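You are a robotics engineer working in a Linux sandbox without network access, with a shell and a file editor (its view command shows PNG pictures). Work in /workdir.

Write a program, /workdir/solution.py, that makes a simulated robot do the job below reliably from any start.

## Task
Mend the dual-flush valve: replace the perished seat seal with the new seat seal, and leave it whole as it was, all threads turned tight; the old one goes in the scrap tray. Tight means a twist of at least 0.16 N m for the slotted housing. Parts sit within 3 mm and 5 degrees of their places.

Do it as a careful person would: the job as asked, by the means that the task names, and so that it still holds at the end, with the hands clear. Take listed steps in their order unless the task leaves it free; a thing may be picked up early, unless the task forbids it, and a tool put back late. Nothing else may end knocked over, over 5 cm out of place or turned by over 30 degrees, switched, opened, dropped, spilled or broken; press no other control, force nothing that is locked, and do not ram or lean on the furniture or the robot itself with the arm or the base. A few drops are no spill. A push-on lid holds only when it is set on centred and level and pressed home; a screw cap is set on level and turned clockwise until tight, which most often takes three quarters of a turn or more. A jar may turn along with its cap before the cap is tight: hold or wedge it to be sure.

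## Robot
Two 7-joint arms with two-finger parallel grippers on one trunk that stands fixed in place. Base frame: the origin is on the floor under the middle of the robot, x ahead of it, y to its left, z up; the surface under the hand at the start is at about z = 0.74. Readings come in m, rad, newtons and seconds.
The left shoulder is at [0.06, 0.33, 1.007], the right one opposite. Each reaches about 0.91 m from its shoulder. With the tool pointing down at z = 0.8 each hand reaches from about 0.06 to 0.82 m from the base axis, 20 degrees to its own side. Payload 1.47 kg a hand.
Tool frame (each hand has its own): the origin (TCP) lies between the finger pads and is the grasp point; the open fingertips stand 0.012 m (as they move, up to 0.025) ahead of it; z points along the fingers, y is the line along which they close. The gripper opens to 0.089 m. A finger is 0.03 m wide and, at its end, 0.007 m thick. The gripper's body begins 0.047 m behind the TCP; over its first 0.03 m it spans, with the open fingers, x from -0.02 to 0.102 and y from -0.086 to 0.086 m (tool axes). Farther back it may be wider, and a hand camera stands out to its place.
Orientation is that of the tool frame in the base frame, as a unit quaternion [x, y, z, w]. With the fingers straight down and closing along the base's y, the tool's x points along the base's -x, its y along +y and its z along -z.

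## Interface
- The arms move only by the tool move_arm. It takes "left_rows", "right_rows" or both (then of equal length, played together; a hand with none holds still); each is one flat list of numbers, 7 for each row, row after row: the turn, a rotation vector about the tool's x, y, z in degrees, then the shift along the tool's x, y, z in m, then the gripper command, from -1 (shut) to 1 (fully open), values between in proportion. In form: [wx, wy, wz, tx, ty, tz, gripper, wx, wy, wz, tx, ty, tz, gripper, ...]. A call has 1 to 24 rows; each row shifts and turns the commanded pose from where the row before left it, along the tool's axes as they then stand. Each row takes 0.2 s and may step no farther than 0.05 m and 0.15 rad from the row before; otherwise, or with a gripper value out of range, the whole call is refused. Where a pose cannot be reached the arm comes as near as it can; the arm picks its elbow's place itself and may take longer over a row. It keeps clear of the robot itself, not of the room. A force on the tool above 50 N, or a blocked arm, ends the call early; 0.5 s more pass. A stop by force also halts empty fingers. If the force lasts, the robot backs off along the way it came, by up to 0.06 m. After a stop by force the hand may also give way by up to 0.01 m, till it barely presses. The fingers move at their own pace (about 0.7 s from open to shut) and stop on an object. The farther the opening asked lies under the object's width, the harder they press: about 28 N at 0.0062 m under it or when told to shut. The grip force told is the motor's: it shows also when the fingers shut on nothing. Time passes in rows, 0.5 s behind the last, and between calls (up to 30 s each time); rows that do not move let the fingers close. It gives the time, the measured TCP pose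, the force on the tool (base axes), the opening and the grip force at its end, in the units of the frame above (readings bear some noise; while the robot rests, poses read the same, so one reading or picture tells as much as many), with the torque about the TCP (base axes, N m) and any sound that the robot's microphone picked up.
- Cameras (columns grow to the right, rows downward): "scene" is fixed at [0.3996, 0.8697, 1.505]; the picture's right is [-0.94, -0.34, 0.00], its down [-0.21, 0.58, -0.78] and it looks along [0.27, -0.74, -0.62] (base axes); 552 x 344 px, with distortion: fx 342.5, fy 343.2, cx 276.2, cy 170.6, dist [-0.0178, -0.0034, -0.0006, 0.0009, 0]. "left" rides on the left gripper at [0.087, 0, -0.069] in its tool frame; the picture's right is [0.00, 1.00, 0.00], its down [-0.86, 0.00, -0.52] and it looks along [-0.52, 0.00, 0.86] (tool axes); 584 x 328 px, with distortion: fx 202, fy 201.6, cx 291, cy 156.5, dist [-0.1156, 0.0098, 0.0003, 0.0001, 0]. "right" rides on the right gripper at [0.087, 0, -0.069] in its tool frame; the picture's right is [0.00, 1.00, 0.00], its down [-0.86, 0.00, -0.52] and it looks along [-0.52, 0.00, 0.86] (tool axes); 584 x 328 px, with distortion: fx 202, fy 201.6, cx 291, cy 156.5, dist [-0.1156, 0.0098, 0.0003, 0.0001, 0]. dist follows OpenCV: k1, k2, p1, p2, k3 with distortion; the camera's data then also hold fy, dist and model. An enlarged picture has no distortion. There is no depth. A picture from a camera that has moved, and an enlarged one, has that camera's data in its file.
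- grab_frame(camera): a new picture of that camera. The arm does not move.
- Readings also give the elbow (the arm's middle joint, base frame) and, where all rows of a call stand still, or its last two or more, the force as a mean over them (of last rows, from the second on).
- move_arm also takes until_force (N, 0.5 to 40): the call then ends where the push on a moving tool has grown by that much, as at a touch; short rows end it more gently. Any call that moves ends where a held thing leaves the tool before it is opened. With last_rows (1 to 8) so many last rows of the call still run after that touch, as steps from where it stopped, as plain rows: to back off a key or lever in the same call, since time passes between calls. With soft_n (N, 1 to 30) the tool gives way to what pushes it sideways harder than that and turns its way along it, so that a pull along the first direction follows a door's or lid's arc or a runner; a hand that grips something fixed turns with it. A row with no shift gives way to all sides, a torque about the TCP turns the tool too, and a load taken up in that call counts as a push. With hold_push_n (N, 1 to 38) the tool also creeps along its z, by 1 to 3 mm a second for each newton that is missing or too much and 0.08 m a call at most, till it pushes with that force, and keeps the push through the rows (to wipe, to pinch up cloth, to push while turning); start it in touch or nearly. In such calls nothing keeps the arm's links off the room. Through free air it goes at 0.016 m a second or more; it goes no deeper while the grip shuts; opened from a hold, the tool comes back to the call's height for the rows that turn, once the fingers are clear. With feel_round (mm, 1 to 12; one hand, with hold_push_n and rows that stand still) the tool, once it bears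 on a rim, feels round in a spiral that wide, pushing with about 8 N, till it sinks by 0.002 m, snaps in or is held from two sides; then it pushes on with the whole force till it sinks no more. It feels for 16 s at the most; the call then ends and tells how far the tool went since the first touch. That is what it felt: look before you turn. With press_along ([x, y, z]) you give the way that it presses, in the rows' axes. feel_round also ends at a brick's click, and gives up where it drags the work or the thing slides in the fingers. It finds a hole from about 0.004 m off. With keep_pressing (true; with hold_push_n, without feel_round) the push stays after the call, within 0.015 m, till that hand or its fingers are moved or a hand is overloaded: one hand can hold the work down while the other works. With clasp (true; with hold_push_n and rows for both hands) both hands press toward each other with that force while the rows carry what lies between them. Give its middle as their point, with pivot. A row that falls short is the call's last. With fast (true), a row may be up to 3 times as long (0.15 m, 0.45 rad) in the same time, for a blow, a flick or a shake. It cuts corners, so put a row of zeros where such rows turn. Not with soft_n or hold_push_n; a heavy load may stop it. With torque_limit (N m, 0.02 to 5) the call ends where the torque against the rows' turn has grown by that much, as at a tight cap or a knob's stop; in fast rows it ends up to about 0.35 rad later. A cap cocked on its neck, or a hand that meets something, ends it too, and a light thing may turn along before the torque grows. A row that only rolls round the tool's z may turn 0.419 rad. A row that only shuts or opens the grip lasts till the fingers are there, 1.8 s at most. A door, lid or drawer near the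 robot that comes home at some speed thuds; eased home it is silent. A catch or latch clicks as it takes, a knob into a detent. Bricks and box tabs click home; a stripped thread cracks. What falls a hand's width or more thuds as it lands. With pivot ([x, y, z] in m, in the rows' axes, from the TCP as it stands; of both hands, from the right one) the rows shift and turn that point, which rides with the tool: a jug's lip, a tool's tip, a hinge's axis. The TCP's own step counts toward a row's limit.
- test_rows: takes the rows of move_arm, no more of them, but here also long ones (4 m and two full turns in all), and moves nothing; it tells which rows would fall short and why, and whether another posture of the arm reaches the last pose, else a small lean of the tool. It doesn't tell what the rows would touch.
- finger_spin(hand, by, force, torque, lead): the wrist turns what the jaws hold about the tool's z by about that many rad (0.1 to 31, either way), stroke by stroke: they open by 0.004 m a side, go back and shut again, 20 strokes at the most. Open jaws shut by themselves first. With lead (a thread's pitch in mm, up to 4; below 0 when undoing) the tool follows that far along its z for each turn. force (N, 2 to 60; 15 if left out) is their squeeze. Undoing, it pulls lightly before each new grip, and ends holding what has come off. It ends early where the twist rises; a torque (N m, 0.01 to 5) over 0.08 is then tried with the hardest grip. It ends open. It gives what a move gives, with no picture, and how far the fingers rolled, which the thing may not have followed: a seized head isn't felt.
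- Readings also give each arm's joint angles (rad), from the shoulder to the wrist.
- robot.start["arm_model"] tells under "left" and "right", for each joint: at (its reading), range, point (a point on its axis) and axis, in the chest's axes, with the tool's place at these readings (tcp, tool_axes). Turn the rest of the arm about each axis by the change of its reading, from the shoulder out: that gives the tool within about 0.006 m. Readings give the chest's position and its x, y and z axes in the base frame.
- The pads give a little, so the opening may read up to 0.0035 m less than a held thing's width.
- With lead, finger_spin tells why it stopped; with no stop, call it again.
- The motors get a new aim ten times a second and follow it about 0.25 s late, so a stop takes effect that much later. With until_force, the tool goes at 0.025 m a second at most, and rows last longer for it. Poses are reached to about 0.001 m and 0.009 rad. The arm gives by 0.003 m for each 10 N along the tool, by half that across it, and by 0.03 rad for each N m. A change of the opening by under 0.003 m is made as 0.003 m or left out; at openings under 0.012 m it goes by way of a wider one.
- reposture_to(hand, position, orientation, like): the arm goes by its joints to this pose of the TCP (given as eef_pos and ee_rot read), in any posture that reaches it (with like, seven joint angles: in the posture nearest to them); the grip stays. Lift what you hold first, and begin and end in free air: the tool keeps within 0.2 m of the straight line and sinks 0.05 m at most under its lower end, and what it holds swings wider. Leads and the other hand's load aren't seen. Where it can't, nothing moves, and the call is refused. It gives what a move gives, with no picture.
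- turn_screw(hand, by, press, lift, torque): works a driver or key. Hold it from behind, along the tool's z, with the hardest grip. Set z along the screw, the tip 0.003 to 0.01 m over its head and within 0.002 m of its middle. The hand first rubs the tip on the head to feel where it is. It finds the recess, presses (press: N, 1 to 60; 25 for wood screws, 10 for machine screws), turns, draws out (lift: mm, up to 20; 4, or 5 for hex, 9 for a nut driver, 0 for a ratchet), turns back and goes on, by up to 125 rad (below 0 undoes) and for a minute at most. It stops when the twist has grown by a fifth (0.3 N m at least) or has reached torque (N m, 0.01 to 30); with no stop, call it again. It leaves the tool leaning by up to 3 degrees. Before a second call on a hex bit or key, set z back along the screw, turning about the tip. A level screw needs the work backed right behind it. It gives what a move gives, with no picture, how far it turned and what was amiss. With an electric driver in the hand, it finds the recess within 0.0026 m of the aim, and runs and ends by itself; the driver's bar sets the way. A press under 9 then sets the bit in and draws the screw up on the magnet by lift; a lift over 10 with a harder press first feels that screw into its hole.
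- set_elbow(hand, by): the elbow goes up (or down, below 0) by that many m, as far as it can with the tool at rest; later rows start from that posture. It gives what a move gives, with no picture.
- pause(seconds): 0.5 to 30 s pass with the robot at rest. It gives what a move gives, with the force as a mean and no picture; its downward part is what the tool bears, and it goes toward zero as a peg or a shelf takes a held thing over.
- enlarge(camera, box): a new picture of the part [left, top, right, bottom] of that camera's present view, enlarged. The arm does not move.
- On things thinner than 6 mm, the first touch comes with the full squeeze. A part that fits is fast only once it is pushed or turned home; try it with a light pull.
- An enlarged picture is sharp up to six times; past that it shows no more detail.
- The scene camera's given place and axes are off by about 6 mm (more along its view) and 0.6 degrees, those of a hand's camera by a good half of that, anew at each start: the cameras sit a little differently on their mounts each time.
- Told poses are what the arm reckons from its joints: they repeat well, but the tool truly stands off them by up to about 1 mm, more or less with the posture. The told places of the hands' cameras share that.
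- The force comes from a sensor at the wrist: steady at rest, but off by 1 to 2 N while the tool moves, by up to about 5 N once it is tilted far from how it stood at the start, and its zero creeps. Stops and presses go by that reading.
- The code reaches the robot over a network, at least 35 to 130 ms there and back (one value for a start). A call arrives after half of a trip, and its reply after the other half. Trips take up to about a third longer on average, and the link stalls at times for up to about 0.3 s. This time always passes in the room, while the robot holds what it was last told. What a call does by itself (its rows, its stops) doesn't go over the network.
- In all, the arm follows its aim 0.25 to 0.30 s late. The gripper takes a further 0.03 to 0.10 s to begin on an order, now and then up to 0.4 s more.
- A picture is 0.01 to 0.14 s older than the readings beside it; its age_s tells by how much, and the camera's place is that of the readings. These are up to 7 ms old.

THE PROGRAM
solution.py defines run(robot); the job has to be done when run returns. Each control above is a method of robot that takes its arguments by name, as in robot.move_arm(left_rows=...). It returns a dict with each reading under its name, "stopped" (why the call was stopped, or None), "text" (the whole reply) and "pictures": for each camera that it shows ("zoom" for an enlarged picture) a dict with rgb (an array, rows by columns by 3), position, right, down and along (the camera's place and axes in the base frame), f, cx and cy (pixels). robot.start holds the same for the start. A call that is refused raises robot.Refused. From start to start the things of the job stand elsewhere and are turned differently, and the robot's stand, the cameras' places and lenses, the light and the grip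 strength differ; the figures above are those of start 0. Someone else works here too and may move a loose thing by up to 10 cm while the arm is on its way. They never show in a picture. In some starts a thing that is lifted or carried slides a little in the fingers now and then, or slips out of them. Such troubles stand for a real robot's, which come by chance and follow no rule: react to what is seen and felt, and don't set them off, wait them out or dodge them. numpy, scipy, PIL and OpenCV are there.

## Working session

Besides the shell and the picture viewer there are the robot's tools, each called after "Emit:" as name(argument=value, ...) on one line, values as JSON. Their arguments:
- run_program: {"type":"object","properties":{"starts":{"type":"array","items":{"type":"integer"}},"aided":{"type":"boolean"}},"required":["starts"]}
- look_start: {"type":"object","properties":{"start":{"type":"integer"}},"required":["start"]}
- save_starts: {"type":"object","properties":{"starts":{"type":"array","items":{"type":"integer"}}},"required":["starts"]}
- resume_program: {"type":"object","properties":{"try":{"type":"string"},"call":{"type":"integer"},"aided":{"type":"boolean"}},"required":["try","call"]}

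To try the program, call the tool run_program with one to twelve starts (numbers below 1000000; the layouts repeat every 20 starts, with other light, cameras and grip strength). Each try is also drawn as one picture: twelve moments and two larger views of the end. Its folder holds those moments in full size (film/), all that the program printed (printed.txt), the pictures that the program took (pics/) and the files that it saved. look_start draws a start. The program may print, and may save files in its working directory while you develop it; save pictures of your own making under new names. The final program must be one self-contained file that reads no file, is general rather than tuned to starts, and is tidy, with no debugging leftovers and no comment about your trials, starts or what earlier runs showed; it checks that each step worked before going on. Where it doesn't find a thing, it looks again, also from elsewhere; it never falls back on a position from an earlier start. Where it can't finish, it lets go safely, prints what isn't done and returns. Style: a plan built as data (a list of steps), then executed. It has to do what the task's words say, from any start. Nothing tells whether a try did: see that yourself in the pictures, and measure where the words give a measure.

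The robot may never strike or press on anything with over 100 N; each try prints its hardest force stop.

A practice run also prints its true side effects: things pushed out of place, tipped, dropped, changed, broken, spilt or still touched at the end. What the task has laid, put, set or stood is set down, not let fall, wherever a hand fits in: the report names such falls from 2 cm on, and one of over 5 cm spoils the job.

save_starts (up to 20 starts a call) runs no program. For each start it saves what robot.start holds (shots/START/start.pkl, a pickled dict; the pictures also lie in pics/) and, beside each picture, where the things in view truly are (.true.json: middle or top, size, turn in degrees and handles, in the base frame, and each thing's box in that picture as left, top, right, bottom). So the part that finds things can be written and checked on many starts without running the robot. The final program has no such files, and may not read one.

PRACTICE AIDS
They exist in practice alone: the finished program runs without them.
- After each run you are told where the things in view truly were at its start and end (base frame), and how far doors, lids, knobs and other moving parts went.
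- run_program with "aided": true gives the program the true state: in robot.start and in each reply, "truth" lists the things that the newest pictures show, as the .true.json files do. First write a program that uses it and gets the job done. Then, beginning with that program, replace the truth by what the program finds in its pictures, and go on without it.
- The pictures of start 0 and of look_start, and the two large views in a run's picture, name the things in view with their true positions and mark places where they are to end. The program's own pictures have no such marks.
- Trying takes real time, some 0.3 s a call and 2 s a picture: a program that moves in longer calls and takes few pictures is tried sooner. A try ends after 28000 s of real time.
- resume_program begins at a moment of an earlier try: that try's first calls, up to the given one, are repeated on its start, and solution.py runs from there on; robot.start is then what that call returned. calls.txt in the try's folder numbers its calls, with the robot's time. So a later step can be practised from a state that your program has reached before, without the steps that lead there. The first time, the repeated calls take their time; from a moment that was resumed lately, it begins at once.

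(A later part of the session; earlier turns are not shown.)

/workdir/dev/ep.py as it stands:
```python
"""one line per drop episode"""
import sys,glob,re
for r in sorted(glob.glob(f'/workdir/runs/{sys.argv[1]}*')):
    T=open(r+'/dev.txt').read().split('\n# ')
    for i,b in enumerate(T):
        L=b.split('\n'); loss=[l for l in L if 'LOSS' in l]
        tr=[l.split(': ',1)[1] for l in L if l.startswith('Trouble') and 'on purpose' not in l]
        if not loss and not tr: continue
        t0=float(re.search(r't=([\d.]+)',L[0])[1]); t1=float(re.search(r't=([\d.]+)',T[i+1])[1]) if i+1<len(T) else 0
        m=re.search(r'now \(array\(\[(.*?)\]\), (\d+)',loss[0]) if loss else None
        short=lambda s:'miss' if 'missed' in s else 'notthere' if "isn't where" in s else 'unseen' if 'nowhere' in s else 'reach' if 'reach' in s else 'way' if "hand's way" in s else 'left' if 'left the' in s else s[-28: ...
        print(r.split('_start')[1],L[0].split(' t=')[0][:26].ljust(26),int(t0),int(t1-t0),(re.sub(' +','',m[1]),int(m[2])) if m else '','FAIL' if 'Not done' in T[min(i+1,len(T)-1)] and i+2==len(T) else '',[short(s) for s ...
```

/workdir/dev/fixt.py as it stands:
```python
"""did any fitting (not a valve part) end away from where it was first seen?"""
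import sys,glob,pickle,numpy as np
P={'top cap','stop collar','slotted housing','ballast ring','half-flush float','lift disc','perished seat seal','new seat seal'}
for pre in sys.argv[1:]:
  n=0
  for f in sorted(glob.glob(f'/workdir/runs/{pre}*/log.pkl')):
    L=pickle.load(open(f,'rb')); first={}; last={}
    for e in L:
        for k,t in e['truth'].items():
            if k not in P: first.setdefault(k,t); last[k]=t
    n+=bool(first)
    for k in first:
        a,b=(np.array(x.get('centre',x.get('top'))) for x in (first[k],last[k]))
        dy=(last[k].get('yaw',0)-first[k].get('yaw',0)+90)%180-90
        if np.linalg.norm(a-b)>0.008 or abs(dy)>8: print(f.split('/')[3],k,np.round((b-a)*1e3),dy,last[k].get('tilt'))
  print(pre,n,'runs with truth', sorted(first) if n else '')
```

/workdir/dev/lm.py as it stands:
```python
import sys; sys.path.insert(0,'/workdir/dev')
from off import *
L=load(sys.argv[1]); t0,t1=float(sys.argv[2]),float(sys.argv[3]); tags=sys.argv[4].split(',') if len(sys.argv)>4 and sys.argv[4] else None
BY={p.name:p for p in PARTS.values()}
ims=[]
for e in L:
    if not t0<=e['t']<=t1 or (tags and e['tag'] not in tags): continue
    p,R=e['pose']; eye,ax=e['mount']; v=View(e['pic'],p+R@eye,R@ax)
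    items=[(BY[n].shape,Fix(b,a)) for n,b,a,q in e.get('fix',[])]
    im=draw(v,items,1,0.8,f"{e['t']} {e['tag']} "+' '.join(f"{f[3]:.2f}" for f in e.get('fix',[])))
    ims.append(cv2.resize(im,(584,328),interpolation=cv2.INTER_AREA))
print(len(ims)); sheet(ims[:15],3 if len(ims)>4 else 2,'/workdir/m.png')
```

```bash
cd /workdir; python3 dev/ep.py 052; python3 dev/fixt.py 052
```

```text
119 take off the housing       135 169 ('0.044,0.168,0.03', 90)  []
119 take off the ballast ring  305 1006 ('-1.258,-0.458,-0.721', 90) FAIL ['notthere', 'way', 'notthere', " doesn't lie as it seemed to", 'notthere', 'way', 'way']
120 take off the stop collar   44 62 ('-0.132,-0.142,0.009', 0)  []
120 take off the ballast ring  192 65 ('-0.07,-0.151,0.006', 0)  []
120 fit the housing            568 193 ('0.131,0.297,0.029', 90)  []
120 press on the top cap       852 209 ('-0.194,-0.084,0.011', 180)  ['miss']
121 take off the float         199 109 ('-0.053,-0.05,0.04', 90)  ['left']
121 fit the lift disc          434 78 ('-0.,-0.001,0.096', 0)  []
121 fit the ballast ring       561 61   ['notthere']
122 take off the top cap       18 56 ('-0.069,-0.001,0.028', 0)  []
122 take off the stop collar   74 105 ('-0.032,0.065,0.036', 90)  []
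122 take off the float         298 69 ('-0.144,0.02,0.019', 0)  []
122 lay the perished seal in t 403 1718 ('-0.314,-0.292,0.003', 180) FAIL ["eat seal won't stand upright", "eat seal won't stand upright", "eat seal won't stand upright", "eat seal won't stand upright", "eat seal won't stand upright", "eat seal won't stand upright", "eat seal won't stand upright"]
123 take off the top cap       18 117 ('-0.044,0.034,0.033', 90) FAIL [' at the place of the top cap', ' at the place of the top cap', ' at the place of the top cap', ' at the place of the top cap', ' at the place of the top cap', ' at the place of the top cap', ' at the place of the top cap']
124 fit the float              410 78 ('-0.21,0.301,0.02', 0)  ['left']
124 fit the ballast ring       488 73 ('-0.161,0.184,0.006', 0)  ['left']
125 take off the housing       127 118 ('-0.089,0.18,0.029', 90)  []
125 fit the ballast ring       530 149 ('-0.063,-0.099,0.006', 0)  ['miss', 'way']
125 fit the housing            680 411 ('-0.403,0.152,0.029', 90) FAIL ['place of the slotted housing', 'place of the slotted housing', 'place of the slotted housing', 'place of the slotted housing', 'place of the slotted housing', 'place of the slotted housing', 'place of the slotted housing']
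126 fit the new seal           316 118 ('-0.107,0.162,0.018', 139)  []
126 fit the stop collar        683 73 ('-0.079,-0.14,0.008', 0)  []
126 press on the top cap       757 635 ('0.117,0.831,-0.01', 82) FAIL ['unseen', 'unseen', 'unseen', 'unseen', 'unseen', 'unseen', 'unseen']
128 take off the ballast ring  175 295 ('-0.074,-0.044,0.023', 0)  ['reach']
128 take off the lift disc     508 79 ('-0.2,0.2,0.007', 0)  []
128 fit the new seal           640 116 ('-0.037,0.142,0.003', 0)  ['miss']
128 fit the float              806 140 ('-0.151,0.206,0.022', 90)  []
128 fit the stop collar        1100 89 ('-0.061,0.04,0.026', 0)  ['miss']
129 take off the ballast ring  170 121 ('0.002,-0.344,0.006', 0)  ['left']
129 fit the ballast ring       565 746 ('-0.038,-0.211,0.01', 0) FAIL ["n't sit right in the fingers", 'left', 'miss', 'he place of the ballast ring', 'notthere', 'notthere', 'way']
052_start119 dual-flush valve leaflet [20.  0.  0.] -5.0 0
052_start120 scrap [ 14. -21.   0.] 1.0 None
052_start120 scrap tray [ 14. -21.   0.] 1.0 0
052_start120 dual-flush valve leaflet [8. 0. 0.] -1.0 0
052_start129 scrap [-123. -151.    0.] 57.0 None
052_start129 scrap tray [-125. -151.    0.] 57.0 0
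052 10 runs with truth ['dual-flush valve leaflet', 'laundry tub', 'new seal board', 'repair stand', 'scrap', 'scrap tray', 'work t-shirt']
```

```bash
cd /workdir; awk '/# fit the ballast ring/,/# fit the housing/' runs/052_start129/dev.txt | cut -c1-220 | head -90
```

```text
# fit the ballast ring t=565.5 call=372
  spot ballast r t=570.6 q=0.96 tilt=0.0 err=[-4.5, -1.3, -0.2] T=0 yaw=142.0
  exam ballast r t=570.6 q=0.84 tilt=0.0 err=[-2.8, 0.5, -0.7] T=0 yaw=142.0
  choose right pick at [-0.08 -0.4 ] d 0.48 lean 42 swing 16 room 39.0 cost 0.0 spent 1
  near ballast r t=580.2 q=0.91 tilt=0.0 err=[0.8, -0.3, -0.4] T=0 yaw=142.0
  hand ballast r t=587.9 q=0.83 tilt=0.4 err=[1.2, 0.2, -0.3] T=0 yaw=142.0
     slide [0.2, 0.0, 1.3] gap 0.0355 gf 28.3
   ! t=593.7 ['heard: thud']
  DROP mode 1
Trouble while trying to fit the ballast ring: dropped on purpose
  LOSS ballast ring t 596.4 hand at [-0.02  -0.11   0.278] now (array([-0.038, -0.211,  0.01 ]), 0) True
  mouth g=0.88 q=0.78 shift [0.6, 0.1, 0.0] err [0.6, 0.5, -0.2]
  spot ballast r t=604.0 q=0.95 tilt=0.0 err=[0.5, -0.4, -4.2] T=0 yaw=148.0
  exam ballast r t=604.0 q=0.79 tilt=0.0 err=[-0.1, -0.3, -4.6] T=0 yaw=148.0
   ! t=604.0 ['test_rows', 'right hand would fall short: row 2, 3 (row 2: joint 2, 7 at its end (1 is at the shoulder); short by 0.057 m and 0.977 rad; another posture of the arm']
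   ! t=611.1 ['reposture_to', '']
  choose right pick at [-0.04 -0.22] d 0.52 lean 42 swing -106 room -1.7 cost 0.0 spent 1
  near ballast r t=620.1 q=0.79 tilt=4.1 err=[11.8, 2.8, -4.9] T=0 yaw=148.0
  hand ballast r t=633.3 q=0.54 tilt=2.1 err=[9.0, 1.9, 0.6] T=0 yaw=148.0
     slide [0.4, -0.1, 2.1] gap 0.0381 gf 27.6
  hand ballast r t=640.6 q=0.62 tilt=13.1 err=[9.8, 1.4, 11.0] T=0 yaw=46.0
     slide [-0.1, -0.2, 13.5] gap 0.0381 gf 27.5
Trouble while trying to fit the ballast ring: the ballast ring doesn't sit right in the fingers
  LOSS ballast ring t 643.7 hand at [-0.001 -0.     0.264] now (array([-0.008, -0.003,  0.259]), 0) True
  hand ballast r t=646.8 q=0.66 tilt=13.3 err=[9.1, 1.9, 11.3] T=0 yaw=46.0
     slide [-0.2, -0.3, 13.6] gap 0.0381 gf 28.6
  choose right lay at [-0.09 -0.4 ] d 0.48 lean 45 swing 16 room 42.5 cost 0.041 spent 1
   ! t=676.1 ['reposture_to', '']
  mouth g=0.85 q=0.79 shift [0.2, -0.1, 0.0] err [0.2, 0.3, -0.2]
  spot ballast r t=682.1 q=1.00 tilt=0.0 err=[0.1, 0.9, -4.2] T=0 yaw=5.0
  exam ballast r t=682.1 q=0.91 tilt=0.0 err=[0.9, 0.5, -4.4] T=0 yaw=5.0
  choose right pick at [-0.09 -0.39] d 0.47 lean 42 swing 16 room 45.7 cost 0.0 spent 1
  near ballast r t=691.8 q=0.91 tilt=0.0 err=[1.7, 0.3, -0.7] T=0 yaw=5.0
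  hand ballast r t=704.1 NONE true=([0.522, -0.438, 0.78], 0) seen=True
     slide [0.3, 0.0, -6.3] gap 0.0381 gf 27.9
Trouble while trying to fit the ballast ring: the ballast ring has left the fingers
  LOSS ballast ring t 715.9 hand at [-0.001  0.001  0.253] now (array([-0.067, -0.389,  0.022]), 90) True
  mouth g=0.88 q=0.80 shift [-0.1, -0.3, 0.0] err [-0.1, 0.1, -0.2]
Trouble while trying to fit the ballast ring: the fingers missed the ballast ring
  mouth g=0.89 q=0.79 shift [0.3, -0.2, 0.0] err [0.4, 0.2, -0.2]
  spot ballast r t=740.6 q=0.63 tilt=90.0 err=[325.5, 366.5, -4.2] T=90 yaw=-14.0 ax=20
  exam ballast r t=740.6 NONE true=([0.543, -0.429, 0.762], 90) seen=True
  spot ballast r t=740.6 q=0.60 tilt=90.0 err=[228.5, 393.2, 13.8] T=90 yaw=-14.0 ax=120
  exam ballast r t=740.6 q=0.43 tilt=90.0 err=[230.6, 393.6, 13.9] T=90 yaw=-14.0 ax=112
  spot ballast r t=740.6 q=0.54 tilt=90.0 err=[87.4, 312.7, 13.8] T=90 yaw=-14.0 ax=0
  exam ballast r t=740.6 NONE true=([0.543, -0.429, 0.762], 90) seen=True
  spot ballast r t=744.7 q=0.99 tilt=0.0 err=[119.8, 843.5, -16.2] T=90 yaw=-14.0
  exam ballast r t=747.9 NONE true=([0.543, -0.429, 0.762], 90) seen=True
  spot ballast r t=747.9 q=0.77 tilt=0.0 err=[655.9, 230.7, -10.2] T=90 yaw=-14.0
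  exam ballast r t=751.4 q=0.52 tilt=0.0 err=[478.0, 505.4, -10.6] T=90 yaw=-14.0
  spot ballast r t=751.4 q=0.66 tilt=0.0 err=[518.0, 1096.6, -16.2] T=90 yaw=-14.0
  exam ballast r t=755.8 NONE true=([0.543, -0.429, 0.762], 90) seen=True
  spot ballast r t=759.9 q=0.57 tilt=90.0 err=[239.3, 371.2, 13.8] T=90 yaw=-14.0 ax=20
  exam ballast r t=759.9 NONE true=([0.543, -0.429, 0.762], 90) seen=True
  spot ballast r t=759.9 q=0.53 tilt=90.0 err=[214.5, 328.4, 13.8] T=90 yaw=-14.0 ax=100
  exam ballast r t=759.9 NONE true=([0.543, -0.429, 0.762], 90) seen=True
  spot ballast r t=759.9 q=0.50 tilt=90.0 err=[208.9, 280.1, 13.8] T=90 yaw=-14.0 ax=0
  exam ballast r t=759.9 NONE true=([0.543, -0.429, 0.762], 90) seen=True
  spot ballast r t=768.1 q=0.61 tilt=90.0 err=[11.9, -7.8, -4.2] T=90 yaw=-14.0 ax=60
  exam ballast r t=768.1 q=0.46 tilt=90.0 err=[-1.7, -1.1, -4.3] T=90 yaw=-14.0 ax=68
  spot ballast r t=768.1 q=0.52 tilt=0.0 err=[46.2, 726.0, -16.2] T=90 yaw=-14.0
  exam ballast r t=773.8 NONE true=([0.543, -0.429, 0.762], 90) seen=True
  spot ballast r t=773.8 q=0.52 tilt=90.0 err=[240.9, 357.6, 13.8] T=90 yaw=-14.0 ax=80
  exam ballast r t=773.8 NONE true=([0.543, -0.429, 0.762], 90) seen=True
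  spot ballast r t=779.3 q=0.64 tilt=90.0 err=[-10.7, -355.4, -4.2] T=90 yaw=-14.0 ax=0
  exam ballast r t=783.0 NONE true=([0.543, -0.429, 0.762], 90) seen=True
  spot ballast r t=783.0 q=0.54 tilt=90.0 err=[-417.8, 413.7, -4.2] T=90 yaw=-14.0 ax=80
  exam ballast r t=789.3 NONE true=([0.543, -0.429, 0.762], 90) seen=True
  spot ballast r t=789.3 q=0.54 tilt=90.0 err=[-194.3, -248.5, -4.2] T=90 yaw=-14.0 ax=0
  exam ballast r t=795.4 NONE true=([0.543, -0.429, 0.762], 90) seen=True
  spot ballast r t=800.8 q=1.00 tilt=0.0 err=[439.0, 676.9, -16.2] T=90 yaw=-14.0
  exam ballast r t=803.2 NONE true=([0.543, -0.429, 0.762], 90) seen=True
  spot ballast r t=803.2 q=0.75 tilt=0.0 err=[-34.1, 45.9, -16.2] T=90 yaw=-14.0
  exam ballast r t=809.4 NONE true=([0.543, -0.429, 0.762], 90) seen=True
  spot ballast r t=809.4 q=0.69 tilt=90.0 err=[-440.9, 162.0, -4.2] T=90 yaw=-14.0 ax=0
  exam ballast r t=814.7 NONE true=([0.543, -0.429, 0.762], 90) seen=True
  spot ballast r t=817.7 q=0.72 tilt=0.0 err=[305.5, 700.8, -16.2] T=90 yaw=-14.0
  exam ballast r t=820.3 NONE true=([0.543, -0.429, 0.762], 90) seen=True
  spot ballast r t=820.3 q=0.60 tilt=90.0 err=[322.6, 115.9, 13.8] T=90 yaw=-14.0 ax=40
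  exam ballast r t=825.0 NONE true=([0.543, -0.429, 0.762], 90) seen=True
  spot ballast r t=825.0 q=0.58 tilt=0.0 err=[364.8, 430.1, -16.2] T=90 yaw=-14.0
  exam ballast r t=828.9 NONE true=([0.543, -0.429, 0.762], 90) seen=True
  spot ballast r t=833.1 q=0.88 tilt=0.0 err=[524.0, 504.4, -16.2] T=90 yaw=-14.0
  exam ballast r t=833.1 NONE true=([0.543, -0.429, 0.762], 90) seen=True
  spot ballast r t=833.1 q=0.58 tilt=0.0 err=[394.8, 47.0, 1.8] T=90 yaw=-14.0
  exam ballast r t=837.8 NONE true=([0.543, -0.429, 0.762], 90) seen=True
  spot ballast r t=837.8 q=0.58 tilt=0.0 err=[248.5, 308.2, -16.2] T=90 yaw=-14.0
  exam ballast r t=837.8 NONE true=([0.543, -0.429, 0.762], 90) seen=True
  spot ballast r t=843.3 NONE true=([0.543, -0.429, 0.762], 90) seen=True
  spot ballast r t=845.9 q=0.51 tilt=90.0 err=[98.0, -269.5, -4.2] T=90 yaw=-14.0 ax=0
```

```bash
cd /workdir; python3 dev/lm.py 052_start129 590 720
```

```text
19
```

View /workdir/m.png

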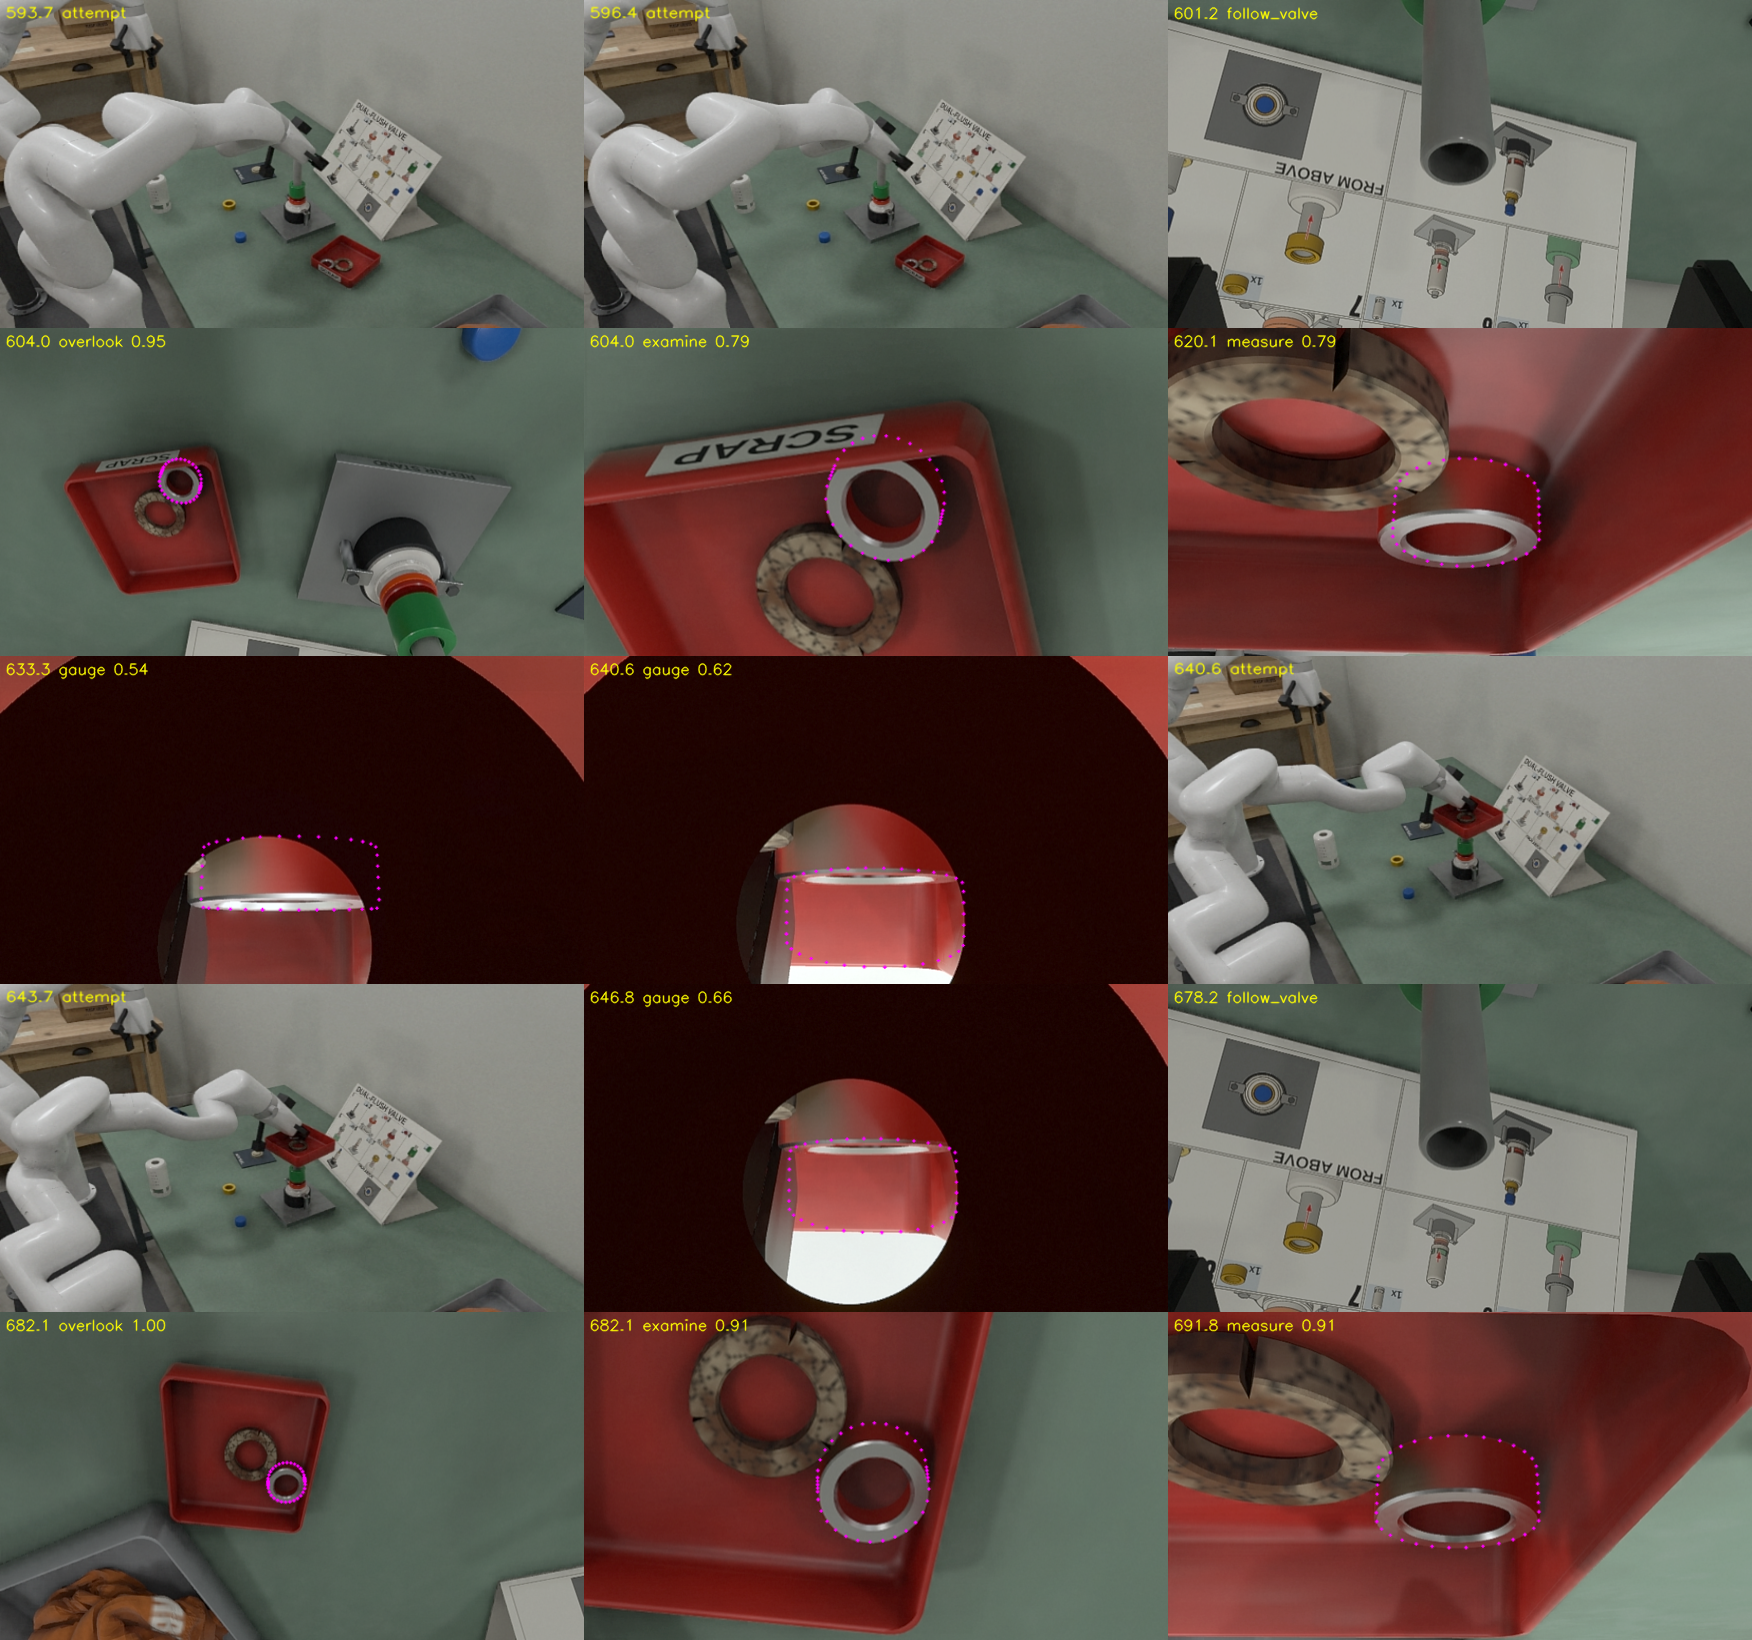

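```bash
cd /workdir; for d in runs/0*; do if [ -f $d/dev.txt ] && ! grep -q "on purpose" $d/dev.txt; then grep -H "LOSS" $d/dev.txt | sed 's/runs\///; s/\/dev.txt://' | cut -c1-190; fi; done | grep -v "^05[01]" | head -70
```

```text
029_start26  LOSS stop collar t 619.2 hand at [-0.158  0.281  0.277] now (array([-0.152,  0.281,  0.019]), 90) True
029_start27  LOSS perished seat seal t 288.3 hand at [-0.096 -0.153  0.341] now (array([-0.094, -0.152,  0.344]), 14) True
029_start27  LOSS perished seat seal t 293.7 hand at [-0.097 -0.153  0.361] now (array([-0.095, -0.152,  0.364]), 14) True
029_start27  LOSS perished seat seal t 299.1 hand at [-0.096 -0.153  0.381] now (array([-0.094, -0.152,  0.384]), 14) True
029_start27  LOSS perished seat seal t 304.5 hand at [-0.096 -0.153  0.4  ] now (array([-0.094, -0.152,  0.404]), 14) True
029_start27  LOSS perished seat seal t 309.9 hand at [-0.096 -0.153  0.42 ] now (array([-0.094, -0.153,  0.424]), 14) True
029_start27  LOSS perished seat seal t 321.8 hand at [-0.1   -0.154  0.342] now (array([-0.098, -0.154,  0.345]), 14) True
029_start27  LOSS perished seat seal t 327.1 hand at [-0.1   -0.154  0.361] now (array([-0.098, -0.154,  0.364]), 14) True
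029_start27  LOSS perished seat seal t 332.6 hand at [-0.1   -0.155  0.381] now (array([-0.098, -0.154,  0.384]), 14) True
029_start27  LOSS perished seat seal t 338.0 hand at [-0.099 -0.155  0.401] now (array([-0.097, -0.154,  0.404]), 14) True
029_start27  LOSS perished seat seal t 343.4 hand at [-0.099 -0.155  0.421] now (array([-0.098, -0.154,  0.424]), 14) True
029_start27  LOSS perished seat seal t 355.1 hand at [-0.099 -0.154  0.341] now (array([-0.097, -0.153,  0.345]), 14) True
029_start27  LOSS perished seat seal t 360.5 hand at [-0.098 -0.154  0.361] now (array([-0.097, -0.153,  0.364]), 14) True
029_start27  LOSS perished seat seal t 365.9 hand at [-0.098 -0.154  0.38 ] now (array([-0.096, -0.154,  0.384]), 14) True
029_start27  LOSS perished seat seal t 371.3 hand at [-0.098 -0.154  0.401] now (array([-0.096, -0.153,  0.404]), 14) True
029_start27  LOSS perished seat seal t 376.7 hand at [-0.098 -0.154  0.42 ] now (array([-0.096, -0.153,  0.424]), 14) True
029_start27  LOSS perished seat seal t 388.3 hand at [-0.1   -0.153  0.341] now (array([-0.098, -0.152,  0.344]), 14) True
029_start27  LOSS perished seat seal t 393.7 hand at [-0.1   -0.153  0.361] now (array([-0.098, -0.153,  0.364]), 14) True
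029_start27  LOSS perished seat seal t 399.1 hand at [-0.1   -0.153  0.381] now (array([-0.098, -0.152,  0.384]), 14) True
029_start27  LOSS perished seat seal t 404.5 hand at [-0.1   -0.153  0.401] now (array([-0.098, -0.153,  0.404]), 14) True
029_start27  LOSS perished seat seal t 409.9 hand at [-0.099 -0.153  0.42 ] now (array([-0.097, -0.153,  0.424]), 14) True
029_start27  LOSS perished seat seal t 421.5 hand at [-0.1   -0.153  0.341] now (array([-0.098, -0.152,  0.344]), 14) True
029_start27  LOSS perished seat seal t 426.9 hand at [-0.1   -0.152  0.361] now (array([-0.098, -0.152,  0.364]), 14) True
029_start27  LOSS perished seat seal t 432.3 hand at [-0.1   -0.153  0.381] now (array([-0.098, -0.153,  0.384]), 14) True
029_start27  LOSS perished seat seal t 437.7 hand at [-0.099 -0.153  0.4  ] now (array([-0.097, -0.152,  0.404]), 14) True
029_start27  LOSS perished seat seal t 443.2 hand at [-0.099 -0.154  0.421] now (array([-0.097, -0.153,  0.424]), 14) True
029_start29  LOSS perished seat seal t 295.5 hand at [ 0.012 -0.228  0.011] now (array([ 0.013, -0.23 ,  0.011]), 7) True
029_start29  LOSS perished seat seal t 317.8 hand at [-0.3    0.099  0.007] now (array([-0.299,  0.099,  0.006]), 3) True
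029_start29  LOSS perished seat seal t 368.1 hand at [ 0.011 -0.229  0.08 ] now (array([ 0.01 , -0.23 ,  0.008]), 0) True
029_start32  LOSS lift disc t 384.3 hand at [-0.123 -0.102  0.277] now (array([-0.082, -0.137,  0.007]), 180) True
029_start35  LOSS top cap t 624.4 hand at [-0.181  0.1    0.029] now (array([-0.104,  0.108,  0.011]), 180) True
029_start35  LOSS top cap t 627.5 hand at [-0.181  0.1    0.029] now (array([-0.104,  0.108,  0.011]), 180) True
029_start35  LOSS top cap t 679.7 hand at [-0.     0.002  0.239] now (array([-0.002,  0.002,  0.25 ]), 180) True
029_start35  LOSS top cap t 746.5 hand at [-0.002  0.001  0.239] now (array([-0.003,  0.001,  0.25 ]), 179) True
029_start35  LOSS top cap t 813.5 hand at [ 0.002 -0.002  0.239] now (array([ 0.   , -0.002,  0.25 ]), 180) True
029_start35  LOSS top cap t 882.2 hand at [-0.001 -0.001  0.239] now (array([-0.004, -0.001,  0.25 ]), 180) True
029_start35  LOSS top cap t 891.9 hand at [-0.18   0.1    0.147] now (array([0.034, 0.097, 0.015]), 90) True
030_start26  LOSS ballast ring t 505.2 hand at [-0.001  0.001  0.238] now (array([-0.007,  0.003,  0.245]), 1) True
030_start27  LOSS ballast ring t 189.6 hand at [-0.139  0.159  0.115] now (array([-0.14 ,  0.16 ,  0.006]), 0) True
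030_start27  LOSS ballast ring t 607.9 hand at [-0.14   0.159  0.154] now (array([-0.138,  0.164,  0.006]), 0) True
030_start27  LOSS ballast ring t 661.6 hand at [-0.005 -0.003  0.238] now (array([-0.012, -0.   ,  0.245]), 0) True
030_start27  LOSS ballast ring t 732.8 hand at [-0.001  0.002  0.237] now (array([-0.008,  0.004,  0.245]), 0) True
030_start27  LOSS ballast ring t 801.5 hand at [ 0.002 -0.001  0.237] now (array([-0.005,  0.002,  0.245]), 0) True
030_start27  LOSS ballast ring t 871.1 hand at [ 0.    -0.001  0.237] now (array([-0.007,  0.001,  0.245]), 0) True
030_start27  LOSS ballast ring t 944.8 hand at [ 0.005 -0.001  0.175] now (array([-0.002,  0.001,  0.183]), 1) True
030_start27  LOSS ballast ring t 1013.7 hand at [-0.004  0.002  0.237] now (array([-0.011,  0.005,  0.245]), 0) True
030_start32  LOSS perished seat seal t 287.7 hand at [ 0.001 -0.     0.341] now (array([ 0.001, -0.001,  0.344]), 1) True
030_start32  LOSS new seat seal t 384.4 hand at [0.003 0.081 0.282] now (array([-0.018,  0.144,  0.003]), 0) True
030_start35  LOSS new seat seal t 324.2 hand at [0.    0.017 0.282] now (array([-0.001,  0.084,  0.02 ]), 47) True
032_start42  LOSS slotted housing t 572.6 hand at [0.002 0.    0.089] now (array([0.   , 0.   , 0.148]), 1) True
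032_start42  LOSS top cap t 760.0 hand at [-0.18  -0.001  0.337] now (array([-0.18 , -0.001,  0.348]), 0) True
032_start42  LOSS top cap t 766.4 hand at [-0.18  -0.001  0.337] now (array([-0.18 , -0.001,  0.348]), 0) True
032_start42  LOSS top cap t 772.8 hand at [-0.18  -0.001  0.337] now (array([-0.18 , -0.001,  0.348]), 0) True
032_start42  LOSS top cap t 779.1 hand at [-0.18  -0.001  0.336] now (array([-0.18 , -0.001,  0.347]), 0) True
032_start42  LOSS top cap t 785.5 hand at [-0.18  -0.001  0.337] now (array([-0.18 , -0.001,  0.348]), 0) True
032_start42  LOSS top cap t 792.0 hand at [-0.18  -0.001  0.337] now (array([-0.18 , -0.001,  0.348]), 0) True
032_start42  LOSS top cap t 798.3 hand at [-0.18  -0.001  0.337] now (array([-0.18 , -0.001,  0.348]), 0) True
032_start42  LOSS top cap t 804.7 hand at [-0.18  -0.001  0.337] now (array([-0.18 , -0.001,  0.348]), 0) True
032_start42  LOSS top cap t 812.5 hand at [-0.18  -0.001  0.337] now (array([-0.18 , -0.001,  0.348]), 0) True
032_start42  LOSS top cap t 862.1 hand at [-0.182  0.001  0.277] now (array([-0.1  ,  0.043,  0.011]), 180) True
032_start43  LOSS half-flush float t 223.1 hand at [-0.08  -0.38   0.015] now (array([-0.065, -0.386,  0.019]), 0) True
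032_start43  LOSS half-flush float t 257.4 hand at [-0.08  -0.38   0.081] now (array([-0.044, -0.417,  0.019]), 0) True
032_start43  LOSS lift disc t 320.6 hand at [-0.001 -0.001  0.259] now (array([-0.001, -0.001,  0.096]), 0) False
032_start43  LOSS new seat seal t 450.1 hand at [0.    0.    0.229] now (array([-0.001,  0.001,  0.238]), 15) True
032_start43  LOSS new seat seal t 518.5 hand at [-0.    -0.001  0.234] now (array([-0.002, -0.001,  0.236]), 17) True
032_start43  LOSS new seat seal t 583.4 hand at [ 0.    -0.003  0.236] now (array([-0.   , -0.002,  0.236]), 16) True
032_start43  LOSS new seat seal t 589.2 hand at [ 0.001 -0.002  0.251] now (array([-0.   ,  0.   ,  0.229]), 64) True
032_start46  LOSS lift disc t 259.3 hand at [-0.001  0.001  0.338] now (array([-0.   ,  0.001,  0.345]), 1) True
032_start46  LOSS lift disc t 265.4 hand at [-0.001  0.     0.339] now (array([-0.   ,  0.001,  0.346]), 1) True
032_start46  LOSS lift disc t 271.6 hand at [-0.001  0.001  0.337] now (array([-0.   ,  0.001,  0.345]), 1) True
```

```bash
cd /workdir; awk '/# fit the housing/,/# screw the/' runs/052_start125/dev.txt | cut -c1-200 | head -50; python3 dev/lm.py 052_start125 700 800
```

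```text
# fit the housing t=680.1 call=469
  spot slotted h t=684.2 q=0.99 tilt=0.0 err=[-1.3, 0.1, -0.2] T=0 yaw=1.0
  exam slotted h t=684.2 q=0.80 tilt=0.0 err=[-0.4, -0.7, -2.2] T=0 yaw=1.0
  choose left pick at [-0.16  0.42] d 0.46 lean 42 swing 16 room 88.3 cost 0.0 spent 1
  near slotted h t=693.2 q=0.90 tilt=0.0 err=[-0.5, 0.4, 0.4] T=0 yaw=1.0
  hand slotted h t=701.7 q=0.74 tilt=0.4 err=[-0.0, -0.4, 0.4] T=0 yaw=1.0
     slide [0.3, 0.1, -0.6] gap 0.058 gf 27.8
   ! t=706.7 ['heard: thud']
  DROP mode 0
Trouble while trying to fit the housing: dropped on purpose
  LOSS slotted housing t 709.2 hand at [-0.079  0.21   0.279] now (array([-0.403,  0.152,  0.029]), 90) True
  mouth g=0.89 q=0.80 shift [0.7, -0.1, 0.0] err [1.0, 0.4, -0.2]
  spot slotted h t=717.6 NONE true=([0.208, 0.312, 0.769], 90) seen=True
  spot slotted h t=720.5 q=0.61 tilt=90.0 err=[352.2, -131.5, 18.4] T=90 yaw=-80.0 ax=180
  exam slotted h t=720.5 NONE true=([0.208, 0.312, 0.769], 90) seen=True
  spot slotted h t=720.5 q=0.56 tilt=90.0 err=[294.8, -716.7, 0.4] T=90 yaw=-80.0 ax=180
  exam slotted h t=735.7 NONE true=([0.208, 0.312, 0.769], 90) seen=True
  spot slotted h t=735.7 q=0.54 tilt=90.0 err=[815.7, -167.9, 0.4] T=90 yaw=-80.0 ax=0
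  exam slotted h t=745.1 NONE true=([0.208, 0.312, 0.769], 90) seen=True
  spot slotted h t=750.8 q=0.69 tilt=90.0 err=[457.6, -401.1, 0.4] T=90 yaw=-80.0 ax=120
  exam slotted h t=756.4 NONE true=([0.208, 0.312, 0.769], 90) seen=True
  spot slotted h t=756.4 q=0.69 tilt=90.0 err=[545.1, -121.2, 0.4] T=90 yaw=-80.0 ax=-60
  exam slotted h t=756.4 NONE true=([0.208, 0.312, 0.769], 90) seen=True
  spot slotted h t=756.4 q=0.58 tilt=90.0 err=[412.4, 21.2, 18.4] T=90 yaw=-80.0 ax=-160
  exam slotted h t=769.9 NONE true=([0.208, 0.312, 0.769], 90) seen=True
  spot slotted h t=774.3 NONE true=([0.208, 0.312, 0.769], 90) seen=True
  spot slotted h t=779.0 NONE true=([0.209, 0.312, 0.769], 90) seen=True
  spot slotted h t=783.8 q=0.69 tilt=90.0 err=[414.8, -13.4, 18.4] T=90 yaw=-80.0 ax=180
  exam slotted h t=783.8 NONE true=([0.21, 0.312, 0.769], 90) seen=True
  spot slotted h t=783.8 q=0.66 tilt=90.0 err=[811.9, -348.0, 0.4] T=90 yaw=-80.0 ax=-40
  exam slotted h t=800.5 NONE true=([0.21, 0.312, 0.769], 90) seen=True
  spot slotted h t=800.5 q=0.55 tilt=90.0 err=[816.1, -244.1, 0.4] T=90 yaw=-80.0 ax=140
  exam slotted h t=810.1 NONE true=([0.21, 0.312, 0.769], 90) seen=True
  spot slotted h t=814.8 q=0.69 tilt=90.0 err=[431.6, -86.0, 18.4] T=90 yaw=-80.0 ax=180
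  exam slotted h t=823.0 q=0.41 tilt=90.0 err=[441.0, 23.8, 18.6] T=90 yaw=-80.0 ax=-0
  spot slotted h t=823.0 q=0.56 tilt=90.0 err=[474.4, 192.1, 0.4] T=90 yaw=-80.0 ax=40
  exam slotted h t=829.0 NONE true=([0.21, 0.312, 0.769], 90) seen=True
  spot slotted h t=829.0 NONE true=([0.21, 0.312, 0.769], 90) seen=True
  spot slotted h t=838.0 q=0.73 tilt=90.0 err=[158.2, 340.9, 6.4] T=90 yaw=-80.0 ax=100
  exam slotted h t=846.8 NONE true=([0.211, 0.313, 0.769], 90) seen=True
  spot slotted h t=846.8 q=0.54 tilt=90.0 err=[282.5, -224.6, 18.4] T=90 yaw=-80.0 ax=0
  exam slotted h t=856.7 NONE true=([0.211, 0.313, 0.769], 90) seen=True
  spot slotted h t=856.7 q=0.53 tilt=90.0 err=[363.5, 106.8, 0.4] T=90 yaw=-80.0 ax=-80
  exam slotted h t=866.3 NONE true=([0.211, 0.313, 0.769], 90) seen=True
  spot slotted h t=873.3 q=0.56 tilt=90.0 err=[690.6, -660.0, 0.4] T=90 yaw=-80.0 ax=0
  exam slotted h t=880.4 NONE true=([0.211, 0.313, 0.769], 90) seen=True
  spot slotted h t=880.4 q=0.55 tilt=90.0 err=[919.2, -267.5, 0.4] T=90 yaw=-80.0 ax=0
   ! t=887.9 ['test_rows', 'left hand would fall short: row 1, 2 (row 1: the arm would meet the other arm; short by 0.082 m and 0.122 rad; no clear posture reaches the last pose ']
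  exam slotted h t=887.9 q=0.20 tilt=90.0 err=[912.8, -307.5, 3.2] T=90 yaw=-80.0 ax=180
  spot slotted h t=887.9 NONE true=([0.212, 0.313, 0.769], 90) seen=True
17
```

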